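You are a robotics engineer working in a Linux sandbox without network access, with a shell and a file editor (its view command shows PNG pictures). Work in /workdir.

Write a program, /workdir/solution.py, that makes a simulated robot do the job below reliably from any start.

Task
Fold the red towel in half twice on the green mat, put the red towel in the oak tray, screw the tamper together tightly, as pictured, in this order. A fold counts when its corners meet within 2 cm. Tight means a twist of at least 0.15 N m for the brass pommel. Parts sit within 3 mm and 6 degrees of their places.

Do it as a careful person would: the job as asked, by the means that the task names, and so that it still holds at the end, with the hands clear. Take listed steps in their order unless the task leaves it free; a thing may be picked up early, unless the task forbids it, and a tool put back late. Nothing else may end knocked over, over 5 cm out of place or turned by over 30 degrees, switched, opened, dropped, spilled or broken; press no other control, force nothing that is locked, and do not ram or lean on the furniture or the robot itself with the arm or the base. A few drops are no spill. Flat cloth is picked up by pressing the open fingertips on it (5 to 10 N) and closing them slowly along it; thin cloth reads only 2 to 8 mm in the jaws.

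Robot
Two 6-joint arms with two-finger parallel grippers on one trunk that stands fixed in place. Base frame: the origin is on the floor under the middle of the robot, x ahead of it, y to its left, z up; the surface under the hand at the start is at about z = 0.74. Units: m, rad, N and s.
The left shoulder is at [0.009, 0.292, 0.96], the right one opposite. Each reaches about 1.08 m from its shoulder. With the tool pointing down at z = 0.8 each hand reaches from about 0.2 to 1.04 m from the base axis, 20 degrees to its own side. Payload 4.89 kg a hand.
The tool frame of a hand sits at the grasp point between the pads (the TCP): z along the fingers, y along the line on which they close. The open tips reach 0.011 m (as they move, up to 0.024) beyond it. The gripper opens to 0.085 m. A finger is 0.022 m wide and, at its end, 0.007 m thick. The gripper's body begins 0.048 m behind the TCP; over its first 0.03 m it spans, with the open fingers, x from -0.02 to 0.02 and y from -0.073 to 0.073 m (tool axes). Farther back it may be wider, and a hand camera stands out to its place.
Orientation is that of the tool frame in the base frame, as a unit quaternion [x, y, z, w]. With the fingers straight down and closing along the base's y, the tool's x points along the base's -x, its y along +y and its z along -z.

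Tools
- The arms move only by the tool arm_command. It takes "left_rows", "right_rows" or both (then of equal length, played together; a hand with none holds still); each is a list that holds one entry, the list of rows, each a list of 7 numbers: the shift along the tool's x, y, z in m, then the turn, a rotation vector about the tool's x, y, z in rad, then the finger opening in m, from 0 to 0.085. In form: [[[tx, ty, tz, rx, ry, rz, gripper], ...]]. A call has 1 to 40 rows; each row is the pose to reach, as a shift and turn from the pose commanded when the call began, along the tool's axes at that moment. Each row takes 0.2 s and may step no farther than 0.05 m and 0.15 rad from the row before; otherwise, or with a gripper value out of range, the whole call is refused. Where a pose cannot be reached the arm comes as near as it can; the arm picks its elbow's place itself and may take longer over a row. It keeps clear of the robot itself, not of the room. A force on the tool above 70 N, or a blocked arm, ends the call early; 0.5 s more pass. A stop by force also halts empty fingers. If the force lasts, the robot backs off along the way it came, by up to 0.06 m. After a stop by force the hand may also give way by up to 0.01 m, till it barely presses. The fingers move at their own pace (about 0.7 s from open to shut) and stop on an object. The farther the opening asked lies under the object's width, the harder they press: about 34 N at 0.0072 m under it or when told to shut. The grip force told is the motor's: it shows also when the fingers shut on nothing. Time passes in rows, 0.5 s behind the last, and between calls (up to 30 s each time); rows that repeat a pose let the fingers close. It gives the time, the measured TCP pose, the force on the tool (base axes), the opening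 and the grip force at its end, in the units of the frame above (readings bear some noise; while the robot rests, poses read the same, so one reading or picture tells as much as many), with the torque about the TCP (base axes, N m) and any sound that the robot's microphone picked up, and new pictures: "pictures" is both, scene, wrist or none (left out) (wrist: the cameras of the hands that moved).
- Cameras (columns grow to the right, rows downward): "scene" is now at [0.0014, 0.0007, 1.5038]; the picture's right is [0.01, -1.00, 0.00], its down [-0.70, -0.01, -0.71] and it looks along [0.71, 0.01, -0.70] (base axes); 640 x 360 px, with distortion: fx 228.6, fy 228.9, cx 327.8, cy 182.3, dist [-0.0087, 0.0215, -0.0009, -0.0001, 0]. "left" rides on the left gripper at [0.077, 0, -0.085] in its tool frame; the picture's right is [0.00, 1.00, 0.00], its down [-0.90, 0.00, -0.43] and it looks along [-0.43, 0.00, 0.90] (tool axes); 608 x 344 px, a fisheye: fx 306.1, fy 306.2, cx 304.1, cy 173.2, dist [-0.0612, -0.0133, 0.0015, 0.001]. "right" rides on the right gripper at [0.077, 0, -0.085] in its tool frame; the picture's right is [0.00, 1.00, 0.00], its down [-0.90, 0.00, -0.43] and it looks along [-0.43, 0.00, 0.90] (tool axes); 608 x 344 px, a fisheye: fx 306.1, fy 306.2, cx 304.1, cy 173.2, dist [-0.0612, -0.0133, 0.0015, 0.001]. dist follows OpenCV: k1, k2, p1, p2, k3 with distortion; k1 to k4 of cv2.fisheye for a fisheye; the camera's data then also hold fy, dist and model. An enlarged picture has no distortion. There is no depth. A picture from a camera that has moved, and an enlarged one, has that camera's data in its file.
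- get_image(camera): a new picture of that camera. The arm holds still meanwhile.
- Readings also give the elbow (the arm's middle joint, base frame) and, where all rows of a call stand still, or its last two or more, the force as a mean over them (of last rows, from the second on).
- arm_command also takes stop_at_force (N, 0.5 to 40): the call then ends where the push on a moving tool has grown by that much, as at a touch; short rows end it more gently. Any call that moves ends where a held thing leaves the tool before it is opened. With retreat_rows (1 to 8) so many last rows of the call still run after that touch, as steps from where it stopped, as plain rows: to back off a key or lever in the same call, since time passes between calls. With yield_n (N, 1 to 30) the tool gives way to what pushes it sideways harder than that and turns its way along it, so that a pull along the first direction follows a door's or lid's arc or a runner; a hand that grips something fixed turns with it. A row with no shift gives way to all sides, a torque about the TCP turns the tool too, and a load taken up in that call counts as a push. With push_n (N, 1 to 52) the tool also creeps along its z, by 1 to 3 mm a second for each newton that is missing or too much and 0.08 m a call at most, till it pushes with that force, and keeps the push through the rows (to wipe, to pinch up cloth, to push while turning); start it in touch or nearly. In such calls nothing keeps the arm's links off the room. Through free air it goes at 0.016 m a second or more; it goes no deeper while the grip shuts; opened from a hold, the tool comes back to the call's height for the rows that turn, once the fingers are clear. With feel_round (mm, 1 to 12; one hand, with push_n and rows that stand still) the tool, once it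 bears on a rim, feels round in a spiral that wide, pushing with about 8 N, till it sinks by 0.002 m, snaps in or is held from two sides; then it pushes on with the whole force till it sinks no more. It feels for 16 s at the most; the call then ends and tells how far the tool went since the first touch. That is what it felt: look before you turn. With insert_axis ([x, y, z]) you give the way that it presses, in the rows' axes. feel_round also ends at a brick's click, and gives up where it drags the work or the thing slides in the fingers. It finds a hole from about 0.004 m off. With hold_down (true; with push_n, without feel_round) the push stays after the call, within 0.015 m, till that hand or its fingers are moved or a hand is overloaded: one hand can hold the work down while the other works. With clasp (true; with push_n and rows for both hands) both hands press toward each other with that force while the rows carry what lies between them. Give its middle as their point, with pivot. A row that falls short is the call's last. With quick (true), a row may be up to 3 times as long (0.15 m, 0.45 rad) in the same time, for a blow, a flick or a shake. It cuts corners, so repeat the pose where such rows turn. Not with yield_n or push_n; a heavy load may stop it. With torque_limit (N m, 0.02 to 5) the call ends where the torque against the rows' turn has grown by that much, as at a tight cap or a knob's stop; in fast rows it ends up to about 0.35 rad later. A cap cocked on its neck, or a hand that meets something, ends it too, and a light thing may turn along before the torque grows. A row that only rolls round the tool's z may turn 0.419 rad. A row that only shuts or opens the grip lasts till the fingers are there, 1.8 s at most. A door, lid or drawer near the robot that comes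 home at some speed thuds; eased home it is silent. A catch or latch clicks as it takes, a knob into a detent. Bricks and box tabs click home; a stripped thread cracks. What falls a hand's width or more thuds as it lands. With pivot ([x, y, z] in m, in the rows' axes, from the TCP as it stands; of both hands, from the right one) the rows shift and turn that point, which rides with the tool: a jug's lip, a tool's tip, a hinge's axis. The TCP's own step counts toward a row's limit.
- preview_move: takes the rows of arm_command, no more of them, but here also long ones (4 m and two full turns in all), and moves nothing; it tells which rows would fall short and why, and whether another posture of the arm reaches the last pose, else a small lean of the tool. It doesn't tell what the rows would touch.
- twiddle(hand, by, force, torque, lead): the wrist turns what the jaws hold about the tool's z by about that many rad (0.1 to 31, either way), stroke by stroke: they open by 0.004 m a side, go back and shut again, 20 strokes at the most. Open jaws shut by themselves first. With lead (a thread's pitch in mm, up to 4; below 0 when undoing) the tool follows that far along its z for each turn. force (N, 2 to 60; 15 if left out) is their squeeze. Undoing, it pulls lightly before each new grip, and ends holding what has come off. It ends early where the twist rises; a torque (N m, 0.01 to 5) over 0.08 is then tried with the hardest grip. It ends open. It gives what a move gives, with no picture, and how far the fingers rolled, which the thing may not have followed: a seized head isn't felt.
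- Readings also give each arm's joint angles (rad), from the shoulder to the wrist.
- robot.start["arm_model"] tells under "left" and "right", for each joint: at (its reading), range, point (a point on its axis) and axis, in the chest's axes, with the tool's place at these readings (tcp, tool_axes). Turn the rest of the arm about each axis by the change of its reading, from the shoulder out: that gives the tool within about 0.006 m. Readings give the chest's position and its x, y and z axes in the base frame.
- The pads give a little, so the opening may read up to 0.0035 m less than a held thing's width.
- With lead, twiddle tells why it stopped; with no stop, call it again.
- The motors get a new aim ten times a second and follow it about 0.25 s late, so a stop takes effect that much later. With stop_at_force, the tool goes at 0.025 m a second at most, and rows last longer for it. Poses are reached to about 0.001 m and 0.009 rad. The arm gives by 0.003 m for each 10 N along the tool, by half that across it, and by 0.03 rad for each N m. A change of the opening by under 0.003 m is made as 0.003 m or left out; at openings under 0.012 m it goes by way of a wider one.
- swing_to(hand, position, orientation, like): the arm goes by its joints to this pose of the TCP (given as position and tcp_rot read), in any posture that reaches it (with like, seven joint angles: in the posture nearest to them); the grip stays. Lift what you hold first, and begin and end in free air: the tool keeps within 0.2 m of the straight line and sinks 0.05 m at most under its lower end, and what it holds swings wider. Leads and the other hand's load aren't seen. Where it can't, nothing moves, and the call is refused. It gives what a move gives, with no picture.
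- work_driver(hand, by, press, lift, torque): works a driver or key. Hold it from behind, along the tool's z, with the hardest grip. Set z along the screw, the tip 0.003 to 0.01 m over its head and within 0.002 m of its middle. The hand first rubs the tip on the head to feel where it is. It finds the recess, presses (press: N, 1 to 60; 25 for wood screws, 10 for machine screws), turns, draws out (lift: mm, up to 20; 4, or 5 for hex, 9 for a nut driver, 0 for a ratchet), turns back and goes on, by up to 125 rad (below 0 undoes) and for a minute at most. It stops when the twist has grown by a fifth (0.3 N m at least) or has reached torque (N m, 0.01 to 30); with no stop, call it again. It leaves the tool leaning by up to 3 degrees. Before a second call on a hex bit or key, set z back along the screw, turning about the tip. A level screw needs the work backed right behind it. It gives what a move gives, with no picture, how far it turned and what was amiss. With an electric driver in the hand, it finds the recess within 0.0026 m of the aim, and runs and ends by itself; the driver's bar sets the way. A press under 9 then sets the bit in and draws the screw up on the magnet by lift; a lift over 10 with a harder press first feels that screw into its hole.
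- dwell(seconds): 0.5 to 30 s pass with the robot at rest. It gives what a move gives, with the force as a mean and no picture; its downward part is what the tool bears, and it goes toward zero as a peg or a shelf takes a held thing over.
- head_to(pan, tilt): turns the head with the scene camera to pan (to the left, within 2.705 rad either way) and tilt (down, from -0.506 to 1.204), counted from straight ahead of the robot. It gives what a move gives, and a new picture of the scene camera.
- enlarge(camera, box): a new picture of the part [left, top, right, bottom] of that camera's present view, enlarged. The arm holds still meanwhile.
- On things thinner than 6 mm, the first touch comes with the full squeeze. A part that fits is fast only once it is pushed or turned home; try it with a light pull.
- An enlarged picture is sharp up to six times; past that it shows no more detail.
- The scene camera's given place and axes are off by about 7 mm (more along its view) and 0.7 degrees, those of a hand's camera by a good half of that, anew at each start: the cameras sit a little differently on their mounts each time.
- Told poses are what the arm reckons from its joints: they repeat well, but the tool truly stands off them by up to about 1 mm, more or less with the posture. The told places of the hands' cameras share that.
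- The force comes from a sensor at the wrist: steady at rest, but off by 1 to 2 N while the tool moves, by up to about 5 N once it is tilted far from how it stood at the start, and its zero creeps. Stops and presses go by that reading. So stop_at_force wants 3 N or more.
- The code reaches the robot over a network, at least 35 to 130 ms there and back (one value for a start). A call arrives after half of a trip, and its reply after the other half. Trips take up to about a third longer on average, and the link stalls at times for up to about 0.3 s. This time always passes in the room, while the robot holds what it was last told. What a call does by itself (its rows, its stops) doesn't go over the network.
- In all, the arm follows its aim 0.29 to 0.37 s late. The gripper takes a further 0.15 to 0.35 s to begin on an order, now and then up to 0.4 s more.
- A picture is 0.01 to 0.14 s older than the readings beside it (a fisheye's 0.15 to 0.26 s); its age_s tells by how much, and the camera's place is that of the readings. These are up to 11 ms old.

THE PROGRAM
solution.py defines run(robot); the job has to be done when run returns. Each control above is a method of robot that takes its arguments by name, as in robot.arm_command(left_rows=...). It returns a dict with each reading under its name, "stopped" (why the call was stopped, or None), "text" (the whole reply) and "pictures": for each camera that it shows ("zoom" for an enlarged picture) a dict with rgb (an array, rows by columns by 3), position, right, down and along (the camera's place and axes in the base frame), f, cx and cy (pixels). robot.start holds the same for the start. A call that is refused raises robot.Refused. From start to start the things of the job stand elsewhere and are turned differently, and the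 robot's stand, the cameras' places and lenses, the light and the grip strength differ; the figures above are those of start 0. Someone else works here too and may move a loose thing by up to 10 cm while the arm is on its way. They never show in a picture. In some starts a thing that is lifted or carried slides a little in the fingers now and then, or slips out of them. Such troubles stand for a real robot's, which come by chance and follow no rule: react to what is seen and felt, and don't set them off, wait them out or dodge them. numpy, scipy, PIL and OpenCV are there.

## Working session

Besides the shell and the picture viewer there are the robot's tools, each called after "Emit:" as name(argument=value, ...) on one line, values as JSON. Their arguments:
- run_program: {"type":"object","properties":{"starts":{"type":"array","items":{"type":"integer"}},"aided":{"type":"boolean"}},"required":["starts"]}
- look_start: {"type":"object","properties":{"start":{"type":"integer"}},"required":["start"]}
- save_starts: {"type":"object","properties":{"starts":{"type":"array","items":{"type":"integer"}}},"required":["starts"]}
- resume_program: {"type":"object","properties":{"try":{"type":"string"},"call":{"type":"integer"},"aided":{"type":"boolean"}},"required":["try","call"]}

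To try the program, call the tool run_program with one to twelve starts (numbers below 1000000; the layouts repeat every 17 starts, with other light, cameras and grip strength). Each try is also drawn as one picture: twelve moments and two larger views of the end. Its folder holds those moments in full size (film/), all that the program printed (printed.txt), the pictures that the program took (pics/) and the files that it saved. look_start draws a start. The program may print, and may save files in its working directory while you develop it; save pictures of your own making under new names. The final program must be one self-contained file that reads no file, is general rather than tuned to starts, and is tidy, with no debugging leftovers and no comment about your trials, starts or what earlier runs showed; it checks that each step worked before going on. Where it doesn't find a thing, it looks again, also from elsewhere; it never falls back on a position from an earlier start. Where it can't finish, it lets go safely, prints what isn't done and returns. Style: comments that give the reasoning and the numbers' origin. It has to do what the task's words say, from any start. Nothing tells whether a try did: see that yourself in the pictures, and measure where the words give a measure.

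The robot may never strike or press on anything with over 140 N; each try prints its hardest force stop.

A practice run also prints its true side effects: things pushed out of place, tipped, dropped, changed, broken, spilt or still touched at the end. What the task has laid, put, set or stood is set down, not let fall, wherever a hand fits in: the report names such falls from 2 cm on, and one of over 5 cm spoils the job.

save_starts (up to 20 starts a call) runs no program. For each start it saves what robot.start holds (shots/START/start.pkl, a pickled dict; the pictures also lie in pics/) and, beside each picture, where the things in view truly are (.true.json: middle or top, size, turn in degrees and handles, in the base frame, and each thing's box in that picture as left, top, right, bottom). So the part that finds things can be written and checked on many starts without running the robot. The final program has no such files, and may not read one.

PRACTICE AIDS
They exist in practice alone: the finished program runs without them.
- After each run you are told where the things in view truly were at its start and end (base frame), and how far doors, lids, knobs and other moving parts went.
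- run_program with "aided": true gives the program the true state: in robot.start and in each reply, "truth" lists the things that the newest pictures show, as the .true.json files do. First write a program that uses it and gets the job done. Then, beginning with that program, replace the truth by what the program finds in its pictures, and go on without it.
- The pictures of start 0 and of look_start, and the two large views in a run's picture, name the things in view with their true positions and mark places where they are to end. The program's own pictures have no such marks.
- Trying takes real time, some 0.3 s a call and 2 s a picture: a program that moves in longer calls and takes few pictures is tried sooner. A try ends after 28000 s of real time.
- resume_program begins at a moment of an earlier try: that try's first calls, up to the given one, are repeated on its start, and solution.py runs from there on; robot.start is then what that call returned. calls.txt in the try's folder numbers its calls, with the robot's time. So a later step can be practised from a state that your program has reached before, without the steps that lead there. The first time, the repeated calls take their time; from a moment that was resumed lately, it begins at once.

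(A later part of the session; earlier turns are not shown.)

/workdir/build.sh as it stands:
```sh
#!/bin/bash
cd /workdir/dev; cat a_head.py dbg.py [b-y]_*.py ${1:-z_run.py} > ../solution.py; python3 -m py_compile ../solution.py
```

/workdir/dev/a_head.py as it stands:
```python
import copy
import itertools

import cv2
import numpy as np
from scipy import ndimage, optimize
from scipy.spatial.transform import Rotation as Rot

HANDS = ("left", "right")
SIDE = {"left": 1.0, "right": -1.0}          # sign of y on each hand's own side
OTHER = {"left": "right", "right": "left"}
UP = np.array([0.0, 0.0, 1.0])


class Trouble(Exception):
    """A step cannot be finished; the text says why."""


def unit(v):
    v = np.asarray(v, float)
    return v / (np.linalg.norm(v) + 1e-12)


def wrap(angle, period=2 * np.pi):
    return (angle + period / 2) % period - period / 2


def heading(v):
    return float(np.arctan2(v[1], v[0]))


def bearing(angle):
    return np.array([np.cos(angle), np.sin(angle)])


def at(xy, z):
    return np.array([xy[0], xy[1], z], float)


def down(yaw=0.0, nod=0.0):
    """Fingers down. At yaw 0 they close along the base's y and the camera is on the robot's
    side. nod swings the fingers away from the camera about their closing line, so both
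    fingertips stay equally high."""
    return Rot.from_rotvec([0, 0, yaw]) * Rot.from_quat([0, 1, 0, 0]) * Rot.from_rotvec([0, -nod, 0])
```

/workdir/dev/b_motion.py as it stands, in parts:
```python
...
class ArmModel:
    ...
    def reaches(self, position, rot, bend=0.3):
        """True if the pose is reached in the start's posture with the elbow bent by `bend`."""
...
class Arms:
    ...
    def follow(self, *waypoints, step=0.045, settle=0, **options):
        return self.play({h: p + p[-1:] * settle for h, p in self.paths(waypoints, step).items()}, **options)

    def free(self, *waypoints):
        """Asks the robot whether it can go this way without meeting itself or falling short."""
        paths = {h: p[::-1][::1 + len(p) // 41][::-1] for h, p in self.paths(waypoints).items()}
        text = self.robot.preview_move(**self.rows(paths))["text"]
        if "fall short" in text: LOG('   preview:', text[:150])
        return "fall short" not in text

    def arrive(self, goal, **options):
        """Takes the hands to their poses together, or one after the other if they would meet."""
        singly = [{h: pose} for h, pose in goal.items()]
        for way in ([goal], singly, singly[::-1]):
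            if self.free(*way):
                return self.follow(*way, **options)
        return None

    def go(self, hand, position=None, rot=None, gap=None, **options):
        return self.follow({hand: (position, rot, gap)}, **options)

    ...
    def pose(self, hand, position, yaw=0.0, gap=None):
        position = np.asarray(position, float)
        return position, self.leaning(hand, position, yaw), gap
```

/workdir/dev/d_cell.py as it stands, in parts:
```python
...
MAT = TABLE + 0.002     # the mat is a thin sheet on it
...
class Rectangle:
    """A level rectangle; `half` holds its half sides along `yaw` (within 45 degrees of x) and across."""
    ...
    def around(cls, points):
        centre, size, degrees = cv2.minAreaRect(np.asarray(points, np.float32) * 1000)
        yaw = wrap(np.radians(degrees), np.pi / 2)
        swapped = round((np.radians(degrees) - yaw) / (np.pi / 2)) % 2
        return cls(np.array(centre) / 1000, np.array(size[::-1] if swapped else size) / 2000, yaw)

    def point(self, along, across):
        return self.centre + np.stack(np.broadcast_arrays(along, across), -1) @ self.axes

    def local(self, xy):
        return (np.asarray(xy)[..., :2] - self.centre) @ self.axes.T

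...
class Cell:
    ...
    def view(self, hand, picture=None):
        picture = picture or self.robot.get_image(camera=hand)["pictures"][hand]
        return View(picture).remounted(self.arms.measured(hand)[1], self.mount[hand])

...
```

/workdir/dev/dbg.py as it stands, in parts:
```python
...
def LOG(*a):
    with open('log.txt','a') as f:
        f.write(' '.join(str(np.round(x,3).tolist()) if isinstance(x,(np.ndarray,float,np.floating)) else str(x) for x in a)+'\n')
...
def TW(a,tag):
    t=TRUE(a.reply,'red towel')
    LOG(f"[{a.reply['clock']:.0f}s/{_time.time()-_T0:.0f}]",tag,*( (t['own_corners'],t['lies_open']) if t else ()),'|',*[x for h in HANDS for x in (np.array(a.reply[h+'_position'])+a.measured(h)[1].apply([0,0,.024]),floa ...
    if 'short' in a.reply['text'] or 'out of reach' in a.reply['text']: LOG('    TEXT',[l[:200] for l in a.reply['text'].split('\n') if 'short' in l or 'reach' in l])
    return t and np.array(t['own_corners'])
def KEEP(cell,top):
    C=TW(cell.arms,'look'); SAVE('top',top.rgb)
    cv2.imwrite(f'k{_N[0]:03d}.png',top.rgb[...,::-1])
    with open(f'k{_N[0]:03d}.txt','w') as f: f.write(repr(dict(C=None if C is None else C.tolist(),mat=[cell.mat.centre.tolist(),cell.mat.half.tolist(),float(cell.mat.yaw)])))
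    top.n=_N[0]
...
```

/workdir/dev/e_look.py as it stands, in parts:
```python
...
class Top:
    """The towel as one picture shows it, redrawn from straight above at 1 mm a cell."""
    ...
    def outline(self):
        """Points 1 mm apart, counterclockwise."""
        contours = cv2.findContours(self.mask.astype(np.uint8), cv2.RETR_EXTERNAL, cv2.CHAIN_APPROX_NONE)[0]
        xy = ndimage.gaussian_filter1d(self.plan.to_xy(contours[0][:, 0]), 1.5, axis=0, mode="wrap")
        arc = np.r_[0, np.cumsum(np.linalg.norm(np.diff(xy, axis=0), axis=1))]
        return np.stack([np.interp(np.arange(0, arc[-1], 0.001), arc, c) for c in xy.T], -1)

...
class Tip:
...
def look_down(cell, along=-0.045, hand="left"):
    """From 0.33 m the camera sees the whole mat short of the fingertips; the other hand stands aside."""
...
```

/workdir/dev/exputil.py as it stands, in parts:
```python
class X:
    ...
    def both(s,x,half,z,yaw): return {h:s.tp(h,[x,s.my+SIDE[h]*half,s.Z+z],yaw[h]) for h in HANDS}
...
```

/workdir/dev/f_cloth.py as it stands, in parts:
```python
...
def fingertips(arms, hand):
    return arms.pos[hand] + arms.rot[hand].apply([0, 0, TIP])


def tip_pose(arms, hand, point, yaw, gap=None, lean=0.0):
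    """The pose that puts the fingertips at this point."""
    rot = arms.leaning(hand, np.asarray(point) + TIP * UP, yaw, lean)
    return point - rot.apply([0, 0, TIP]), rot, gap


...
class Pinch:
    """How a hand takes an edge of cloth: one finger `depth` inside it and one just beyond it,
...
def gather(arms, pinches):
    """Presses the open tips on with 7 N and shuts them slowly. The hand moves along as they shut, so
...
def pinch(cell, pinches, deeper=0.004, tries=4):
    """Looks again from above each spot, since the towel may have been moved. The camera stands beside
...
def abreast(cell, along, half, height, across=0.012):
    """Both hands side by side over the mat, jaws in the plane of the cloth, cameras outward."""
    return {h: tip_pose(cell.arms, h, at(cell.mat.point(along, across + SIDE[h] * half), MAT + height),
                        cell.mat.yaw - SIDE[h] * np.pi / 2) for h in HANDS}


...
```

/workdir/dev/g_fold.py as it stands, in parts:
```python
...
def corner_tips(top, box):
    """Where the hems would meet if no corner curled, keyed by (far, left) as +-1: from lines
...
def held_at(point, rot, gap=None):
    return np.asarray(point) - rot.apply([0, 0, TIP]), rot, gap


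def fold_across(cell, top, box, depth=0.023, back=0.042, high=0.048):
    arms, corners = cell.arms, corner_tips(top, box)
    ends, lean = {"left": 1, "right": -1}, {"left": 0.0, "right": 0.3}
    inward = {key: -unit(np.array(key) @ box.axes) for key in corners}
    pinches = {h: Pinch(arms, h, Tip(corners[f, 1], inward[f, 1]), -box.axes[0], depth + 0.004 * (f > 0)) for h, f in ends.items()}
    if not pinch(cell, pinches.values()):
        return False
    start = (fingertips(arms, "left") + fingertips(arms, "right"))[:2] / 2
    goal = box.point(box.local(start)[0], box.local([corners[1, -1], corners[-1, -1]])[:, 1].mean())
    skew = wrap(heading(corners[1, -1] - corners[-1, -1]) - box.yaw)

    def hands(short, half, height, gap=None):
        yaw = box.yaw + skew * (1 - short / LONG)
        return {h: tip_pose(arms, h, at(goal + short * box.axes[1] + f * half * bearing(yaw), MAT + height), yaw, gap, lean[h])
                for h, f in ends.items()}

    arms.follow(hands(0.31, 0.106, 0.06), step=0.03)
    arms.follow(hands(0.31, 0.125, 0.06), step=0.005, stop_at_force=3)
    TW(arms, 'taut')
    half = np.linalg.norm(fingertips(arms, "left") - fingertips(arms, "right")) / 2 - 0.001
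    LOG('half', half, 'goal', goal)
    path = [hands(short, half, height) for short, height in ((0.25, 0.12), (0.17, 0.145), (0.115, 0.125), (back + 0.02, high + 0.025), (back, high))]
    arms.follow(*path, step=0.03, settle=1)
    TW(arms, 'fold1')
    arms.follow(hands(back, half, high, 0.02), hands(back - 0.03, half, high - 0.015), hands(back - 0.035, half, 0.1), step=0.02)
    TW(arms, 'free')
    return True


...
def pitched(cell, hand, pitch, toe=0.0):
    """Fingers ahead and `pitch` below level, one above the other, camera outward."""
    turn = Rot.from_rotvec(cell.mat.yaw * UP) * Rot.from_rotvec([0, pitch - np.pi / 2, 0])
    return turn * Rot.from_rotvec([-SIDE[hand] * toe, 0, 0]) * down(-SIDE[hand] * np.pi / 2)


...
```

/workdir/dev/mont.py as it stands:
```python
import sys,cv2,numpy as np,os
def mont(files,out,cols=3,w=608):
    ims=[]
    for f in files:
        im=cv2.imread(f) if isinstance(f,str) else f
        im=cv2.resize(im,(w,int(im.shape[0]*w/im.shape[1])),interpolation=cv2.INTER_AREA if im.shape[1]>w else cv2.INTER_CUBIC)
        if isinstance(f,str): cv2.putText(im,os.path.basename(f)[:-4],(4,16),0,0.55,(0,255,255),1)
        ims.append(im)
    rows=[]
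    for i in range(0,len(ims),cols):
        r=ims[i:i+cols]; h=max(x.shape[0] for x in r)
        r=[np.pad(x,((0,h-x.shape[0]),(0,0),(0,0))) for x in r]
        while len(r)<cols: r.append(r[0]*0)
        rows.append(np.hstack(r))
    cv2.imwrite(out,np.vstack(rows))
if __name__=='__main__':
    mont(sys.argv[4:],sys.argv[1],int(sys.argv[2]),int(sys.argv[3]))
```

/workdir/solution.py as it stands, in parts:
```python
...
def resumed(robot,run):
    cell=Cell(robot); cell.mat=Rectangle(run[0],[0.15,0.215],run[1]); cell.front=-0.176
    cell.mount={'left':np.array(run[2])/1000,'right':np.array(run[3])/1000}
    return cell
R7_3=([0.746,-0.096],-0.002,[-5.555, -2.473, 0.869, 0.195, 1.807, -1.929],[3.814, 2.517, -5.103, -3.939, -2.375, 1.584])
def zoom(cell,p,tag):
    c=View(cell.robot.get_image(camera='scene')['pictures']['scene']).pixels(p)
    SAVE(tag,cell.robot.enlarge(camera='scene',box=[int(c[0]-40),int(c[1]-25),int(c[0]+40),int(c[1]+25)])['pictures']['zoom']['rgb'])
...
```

View /workdir/m.png

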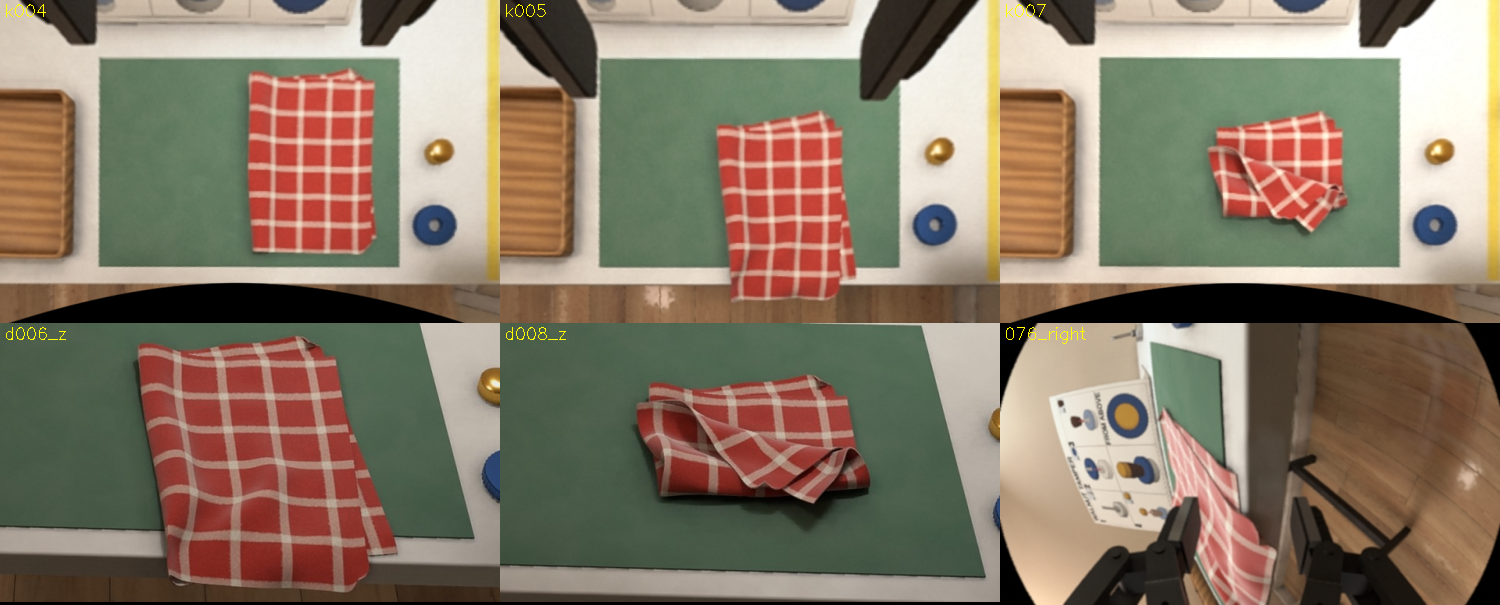

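```bash
cd /workdir/dev; cp g_fold.py old/g_fold_across.py; python3 - <<'E'
s=open('g_fold.py').read()
a=s.index('def fold_across')
s=s[:a]+'''def pitched(cell, along, across, height, pitch, roll, gap=None, toe=0.0):
    """Fingertips at this place over the mat, pointing ahead and `pitch` below level. At a roll of
    +-90 degrees the fingers are one above the other, with the camera to the right or left."""
    rot = Rot.from_rotvec((cell.mat.yaw + toe) * UP) * Rot.from_rotvec([0, pitch - np.pi / 2, 0]) * down(roll)
    return held_at(at(cell.mat.point(along, across), MAT + height), rot, gap)


def flattest(cell, poses):
    """The least pitch at which the wrists can take these poses."""
    for pitch in np.arange(0.35, 1.0, 0.05):
        if all(cell.arms.model[h].reaches(*pose[:2]) for both in poses(pitch) for h, pose in both.items()):
            break
    return pitch


def fold_lengthwise(cell, top, box, inside=0.017):
    arms, mat, corners = cell.arms, cell.mat, corner_tips(top, box)
    pinches = [Pinch(arms, h, Tip(corners[1, SIDE[h]], -unit(np.array([1, SIDE[h]]) @ box.axes)), SIDE[h] * box.axes[1], 0.025)
               for h in HANDS]
    if not pinch(cell, pinches):
        return False
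    near = {h: mat.local(corners[-1, SIDE[h]]) for h in HANDS}
    start = np.mean([mat.local(fingertips(arms, h)) for h in HANDS], 0)
    half = np.linalg.norm(fingertips(arms, "left") - fingertips(arms, "right")) / 2
    goal, hem = (near["left"] + near["right"]) / 2 + [inside, 0], unit(near["left"] - near["right"])

    def hands(k, height, pitch, gap=None, spread=0.0):
        return {h: pitched(cell, *(start + k * (goal - start) + SIDE[h] * (half + spread) * hem), height, pitch, -SIDE[h] * np.pi / 2, gap)
                for h in HANDS}

    arms.follow(hands(0.08, 0.05, 1.57), step=0.03)
    arms.follow(hands(0.08, 0.05, 1.57, spread=0.02), step=0.005, stop_at_force=3)
    TW(arms, 'taut')
    half = np.linalg.norm(fingertips(arms, "left") - fingertips(arms, "right")) / 2
    low = flattest(cell, lambda pitch: [hands(1, 0.008, pitch), hands(1.15, 0.035, pitch)])
    LOG('half', half, 'near', near, 'pitch', low)
    arms.follow(hands(0.25, 0.08, 1.55), hands(0.5, 0.09, 1.35), hands(0.72, 0.07, 1.0), hands(0.9, 0.035, low + 0.15), hands(1, 0.008, low),
                step=0.03, settle=1, pictures="wrist")
    TW(arms, 'fold1')
    arms.follow(hands(1, 0.014, low, 0.025), settle=1)
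    TW(arms, 'open')
    arms.follow(hands(1.15, 0.02, low), hands(1.15, 0.1, low + 0.3), step=0.02)
    TW(arms, 'free')
    return True


def clamp(cell, spots, rolls):
    """Takes hems that stand out over the table's edge by their faces, however many layers they have."""
    arms = cell.arms

    def hands(back, height, pitch, gap=None):
        return {h: pitched(cell, along - back, across, height, pitch, rolls[h], gap) for h, (along, across) in spots.items()}

    low = flattest(cell, lambda pitch: [hands(0.04, 0.015, pitch), hands(0, 0.002, pitch)])
    arms.arrive(hands(0.045, 0.09, low + 0.3, 0.055))
    arms.follow(hands(0.04, 0.015, low), hands(0, 0.002, low), step=0.03, settle=1, pictures="wrist")
    TW(arms, 'in')
    arms.follow(hands(0, 0.002, low, 0), settle=1)
    TW(arms, 'shut')
    return low


def fold_across(cell, top, box, yaw=np.pi / 2):
    arms, mat, corners = cell.arms, cell.mat, corner_tips(top, box)
    near = {h: mat.local(corners[-1, SIDE[h]]) for h in HANDS}
    spots = {h: np.array([min(cell.front - 0.005, near[h][0] + 0.022), near[h][1] - SIDE[h] * 0.016]) for h in HANDS}
    LOG('near', near, 'spots', spots)
    low = clamp(cell, spots, dict.fromkeys(HANDS, np.pi / 2))
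    half = np.linalg.norm(spots["left"] - spots["right"]) / 2 + 0.001
    rest = -mat.half[0] + 0.024

    def hands(along, height, pitch, gap=None):
        return {h: pitched(cell, along, 0.012 + SIDE[h] * half, height, pitch, np.pi / 2, gap) for h in HANDS}

    arms.follow({h: pitched(cell, spots[h][0] + 0.01, spots[h][1], 0.05, low + 0.3, np.pi / 2) for h in HANDS},
                hands(rest + 0.0, 0.12, 1.2), hands(rest + 0.1, 0.125, 1.3), hands(rest + 0.07, 0.08, 1.1),
                hands(rest + 0.03, 0.035, 0.75), hands(rest, 0.01, 0.6), step=0.03, settle=1)
    TW(arms, 'on mat')
    arms.go("right", *hands(rest, 0.016, 0.6, 0.025)["right"], settle=1)
    arms.follow({"right": hands(rest - 0.035, 0.022, 0.6)["right"]}, {"right": hands(rest - 0.035, 0.1, 0.9)["right"]}, step=0.02)
    arms.go("right", *arms.pose("right", at(mat.point(-0.09, -0.07), MAT + 0.22), 0, 0.085), settle=2)
    top = Top(cell.view("right"), mat)
    KEEP(cell, top)
    box = Rectangle.around(top.outline())
    corners = corner_tips(top, box)
    LOG({k: v.round(3).tolist() for k, v in corners.items()})
    crease = Pinch(arms, "right", Tip(corners[1, 1] - 0.012 * box.axes[1], -box.axes[0]), -box.axes[1], 0.03)
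    LOG('crease', crease.yaw, crease.nod)
    arms.arrive({"right": crease.pose(0.06)})
    gather(arms, [crease])
    ends = {"left": (mat.local(fingertips(arms, "left")), mat.local(corners[-1, -1]) + [spots["left"][0] - near["left"][0], 0.016]),
            "right": (mat.local(fingertips(arms, "right")), mat.local(corners[1, -1]) + [-0.02, 0.02])}
    path = []
    for k, height, turn in ((0.04, 0.05, 0.15), (0.2, 0.115, 0.3), (0.5, 0.145, 0.5), (0.75, 0.115, 0.7), (0.93, 0.05, 0.87), (1.0, 0.014, 1.0)):
        spot = {h: a + k * (b - a) for h, (a, b) in ends.items()}
        path.append({"left": pitched(cell, *spot["left"], height, 0.6, np.pi / 2 - turn * np.pi),
                     "right": tip_pose(arms, "right", at(mat.point(*spot["right"]), MAT + max(height, 0.02)), crease.yaw)})
    LOG('free', arms.free(*path))
    arms.follow(*path, step=0.03, settle=1, pictures="wrist")
    TW(arms, 'fold2')
    arms.follow({"left": pitched(cell, *spot["left"], 0.02, 0.6, -np.pi / 2, 0.025), "right": (None, None, 0.025)}, settle=1)
    arms.follow({"left": pitched(cell, *(spot["left"] - [0.035, 0]), 0.026, 0.6, -np.pi / 2), "right": (arms.pos["right"] + [0, -0.03, 0], None, None)},
                {"left": pitched(cell, *(spot["left"] - [0.035, 0]), 0.1, 0.8, -np.pi / 2), "right": (arms.pos["right"] + [0, -0.03, 0.08], None, None)}, step=0.02)
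    TW(arms, 'free')
'''
open('g_fold.py','w').write(s)
E
cat > exp4.txt <<'E'

def seen(cell,along=-0.045):
    top=look_down(cell,along); box=Rectangle.around(top.outline()); LOG('box',box.centre,box.half*2,box.yaw); return top,box
def run(robot):
    cell=resumed(robot,R7_3); arms=cell.arms; arms.gap={h:0 for h in HANDS}
    half=np.linalg.norm(fingertips(arms,"left")-fingertips(arms,"right"))/2; end=cell.front-0.027+0.226
    arms.follow(abreast(cell,cell.front-0.04,half,0.28),abreast(cell,cell.front-0.04,half,0.14),abreast(cell,cell.front+0.05,half,0.06),
        abreast(cell,end-0.05,half,0.03),abreast(cell,end-0.004,half,0.025),step=0.04,settle=1); TW(arms,'laid')
    arms.follow({h:(None,None,0.02) for h in HANDS},abreast(cell,end+0.03,half,0.02),abreast(cell,end+0.035,half,0.1),step=0.02)
    top,box=seen(cell,-0.115)
    fold_lengthwise(cell,top,box)
    top,box=seen(cell,-0.115)
    zoom(cell,at(box.centre,MAT),'z')
    fold_across(cell,top,box)
    top,box=seen(cell)
    zoom(cell,at(box.centre,MAT),'z')
E
cat x_common.txt exp4.txt > zz.txt; cd ..; ./build.sh zz.txt
```

```text
(no output)
```

Emit:
resume_program(try="runs/007_start3", call=23, aided=true)

```text
start 3: the program ran to its end; ended at 131 s after 43 calls; force stops 0; side effects: none; picture: runs/032_start3/film.png
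truly, at the start (base frame, m): red towel middle [0.783, -0.088, 0.763], its own corners [[0.728, -0.098, 0.743], [0.813, -0.185, 0.749], [0.817, -0.104, 0.795], [0.804, 0.027, 0.743]], 25% lying open; green mat top [0.745, -0.095, 0.742], turned -90.0 degrees; towel tray top [0.723, 0.239, 0.746], turned -91.0 degrees; tamping disc middle [1.057, -0.33, 0.777], turned -48.0 degrees; blue levelling collar middle [0.655, -0.357, 0.745], turned 100.0 degrees; walnut tamper grip middle [0.827, -0.474, 0.758], turned -178.0 degrees; brass pommel middle [0.758, -0.362, 0.749], turned -57.0 degrees; new seal middle [0.675, -0.503, 0.745], turned -90.0 degrees; brass crown disc middle [0.655, -0.581, 0.745], turned -90.0 degrees; knurled nut middle [0.655, -0.653, 0.748], turned -90.0 degrees; cracked seal middle [0.76, -0.503, 0.745], turned -90.0 degrees; oak tray middle [0.723, 0.239, 0.754], turned -91.0 degrees; yellow tray middle [0.72, -0.76, 0.751], turned -90.0 degrees
truly, at the end (base frame, m): red towel middle [0.629, -0.206, 0.753], its own corners [[0.581, -0.308, 0.767], [0.665, -0.283, 0.75], [0.558, -0.272, 0.727], [0.681, -0.146, 0.766]], 26% lying open; green mat top [0.745, -0.095, 0.742], turned -90.0 degrees; towel tray top [0.723, 0.239, 0.746], turned -91.0 degrees; tamping disc middle [1.057, -0.33, 0.777], turned -48.0 degrees; blue levelling collar middle [0.655, -0.357, 0.745], turned 100.0 degrees; walnut tamper grip middle [0.827, -0.474, 0.758], turned -178.0 degrees; brass pommel middle [0.758, -0.362, 0.749], turned -57.0 degrees; new seal middle [0.675, -0.503, 0.745], turned -90.0 degrees; cracked seal middle [0.76, -0.503, 0.745], turned -90.0 degrees; brass crown disc middle [0.655, -0.581, 0.745], turned -90.0 degrees; knurled nut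 middle [0.655, -0.653, 0.748], turned -90.0 degrees; leaflet middle [1.039, -0.028, 0.873], turned -91.0 degrees; yellow tray middle [0.72, -0.76, 0.751], turned -90.0 degrees; leaflet middle [1.009, -0.67, 0.873], turned -90.0 degrees
```

```bash
cd /workdir; r=runs/032_start3; grep -v -e '] down' $r/log.txt | cut -c1-200;  python3 dev/mont.py m.png 3 500 $r/k*png $r/d*_z.jpg
```

```text
[60s/221] laid [[0.763, 0.082, 0.766], [0.764, -0.249, 0.767], [0.56, -0.276, 0.736], [0.557, 0.08, 0.712]] 0.87 | [0.763, 0.082, 0.766] 1.5 [0.765, -0.252, 0.768] 1.5  
[66s/238] look [[0.779, 0.092, 0.751], [0.791, -0.242, 0.754], [0.561, -0.275, 0.736], [0.559, 0.08, 0.711]] 0.96 | [0.633, -0.075, 1.048] 85.2 [0.686, -0.386, 0.939] 39.6  
box [0.675, -0.09] [0.242, 0.362] 0.055
  refine left [0.785, 0.096] [0.786, 0.095] yaw -0.73 nod 0.0
  refine right [0.803, -0.261] [0.799, -0.255] yaw 0.841 nod 0.0
[74s/262] shut [[0.769, 0.08, 0.745], [0.785, -0.24, 0.751], [0.561, -0.274, 0.737], [0.557, 0.08, 0.713]] 0.96 | [0.772, 0.079, 0.744] 1.2 [0.784, -0.241, 0.744] 1.5  
[75s/268] up [[0.767, 0.079, 0.756], [0.782, -0.238, 0.762], [0.561, -0.274, 0.737], [0.558, 0.08, 0.713]] 0.95 | [0.769, 0.078, 0.755] 1.2 [0.782, -0.239, 0.755] 1.5  
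[79s/289] taut [[0.759, 0.096, 0.793], [0.762, -0.258, 0.799], [0.561, -0.275, 0.737], [0.556, 0.08, 0.713]] 0.87 | [0.759, 0.094, 0.792] 0.9 [0.762, -0.259, 0.792] 1.5 STOP stopped in row 4 (right ha
half 0.177 near {'left': array([-0.18338006,  0.170427  ]), 'right': array([-0.1807697 , -0.17798153])} pitch 0.45
[81s/304] fold1 [[0.627, 0.054, 0.744], [0.62, -0.272, 0.804], [0.561, -0.275, 0.736], [0.552, 0.08, 0.722]] 0.55 | [0.623, 0.082, 0.8] 0.0 [0.625, -0.273, 0.799] 1.5 STOP stopped in row 9 (left hand)
[83s/310] open [[0.626, 0.055, 0.744], [0.667, -0.281, 0.76], [0.557, -0.274, 0.734], [0.561, 0.078, 0.711]] 0.56 | [0.58, 0.077, 0.756] 24.8 [0.582, -0.276, 0.757] 24.8  
[85s/314] free [[0.623, 0.054, 0.744], [0.663, -0.282, 0.76], [0.558, -0.273, 0.727], [0.56, 0.077, 0.709]] 0.55 | [0.55, 0.074, 0.842] 24.8 [0.553, -0.279, 0.842] 24.8  
[88s/320] look [[0.623, 0.054, 0.744], [0.663, -0.282, 0.76], [0.558, -0.273, 0.727], [0.56, 0.077, 0.709]] 0.55 | [0.631, -0.075, 1.048] 85.2 [0.685, -0.385, 0.938] 39.6  
box [0.628, -0.105] [0.148, 0.368] -0.039
near {'left': array([-0.18268939,  0.1730554 ]), 'right': array([-0.18488871, -0.16777741])} spots {'left': array([-0.181    ,  0.1570554]), 'right': array([-0.181     , -0.15177741])}
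[94s/331] in [[0.623, 0.054, 0.744], [0.663, -0.282, 0.76], [0.558, -0.273, 0.727], [0.56, 0.077, 0.709]] 0.55 | [0.565, 0.061, 0.744] 55.3 [0.565, -0.247, 0.744] 55.6  
[96s/337] shut [[0.623, 0.054, 0.744], [0.663, -0.282, 0.76], [0.559, -0.272, 0.727], [0.56, 0.077, 0.709]] 0.55 | [0.565, 0.061, 0.744] 0.0 [0.565, -0.247, 0.744] 0.0  
[100s/347] on mat [[0.623, 0.054, 0.744], [0.655, -0.278, 0.76], [0.559, -0.272, 0.727], [0.56, 0.077, 0.71]] 0.54 | [0.621, 0.071, 0.752] 0.0 [0.62, -0.239, 0.752] 0.0  
[108s/365] look [[0.623, 0.054, 0.744], [0.656, -0.279, 0.759], [0.558, -0.272, 0.727], [0.56, 0.077, 0.709]] 0.54 | [0.62, 0.071, 0.752] 0.0 [0.656, -0.166, 0.938] 85.2  
{(-1, -1): [0.561, -0.265], (-1, 1): [0.567, 0.08], (1, -1): [0.675, -0.291], (1, 1): [0.704, 0.072]}
crease 1.517 0.0
[116s/384] shut [[0.623, 0.064, 0.745], [0.659, -0.278, 0.76], [0.558, -0.272, 0.727], [0.561, 0.076, 0.709]] 0.52 | [0.62, 0.071, 0.752] 0.0 [0.678, 0.062, 0.745] 4.8  
[118s/391] up [[0.617, 0.06, 0.745], [0.659, -0.278, 0.76], [0.558, -0.272, 0.727], [0.561, 0.074, 0.707]] 0.51 | [0.62, 0.071, 0.752] 0.0 [0.675, 0.062, 0.756] 2.4  
free True
[124s/422] fold2 [[0.612, -0.237, 0.761], [0.665, -0.283, 0.751], [0.558, -0.272, 0.726], [0.68, -0.147, 0.768]] 0.23 | [0.562, -0.25, 0.756] 0.0 [0.655, -0.272, 0.762] 2.4  
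[127s/436] free [[0.581, -0.308, 0.767], [0.665, -0.283, 0.75], [0.558, -0.272, 0.727], [0.681, -0.146, 0.766]] 0.26 | [0.527, -0.249, 0.843] 24.8 [0.654, -0.302, 0.842] 25.2  
[131s/441] look [[0.581, -0.308, 0.767], [0.665, -0.283, 0.75], [0.558, -0.272, 0.727], [0.681, -0.146, 0.766]] 0.26 | [0.7, -0.076, 1.049] 84.8 [0.685, -0.386, 0.939] 40.5  
box [0.624, -0.22] [0.128, 0.206] -0.023
```

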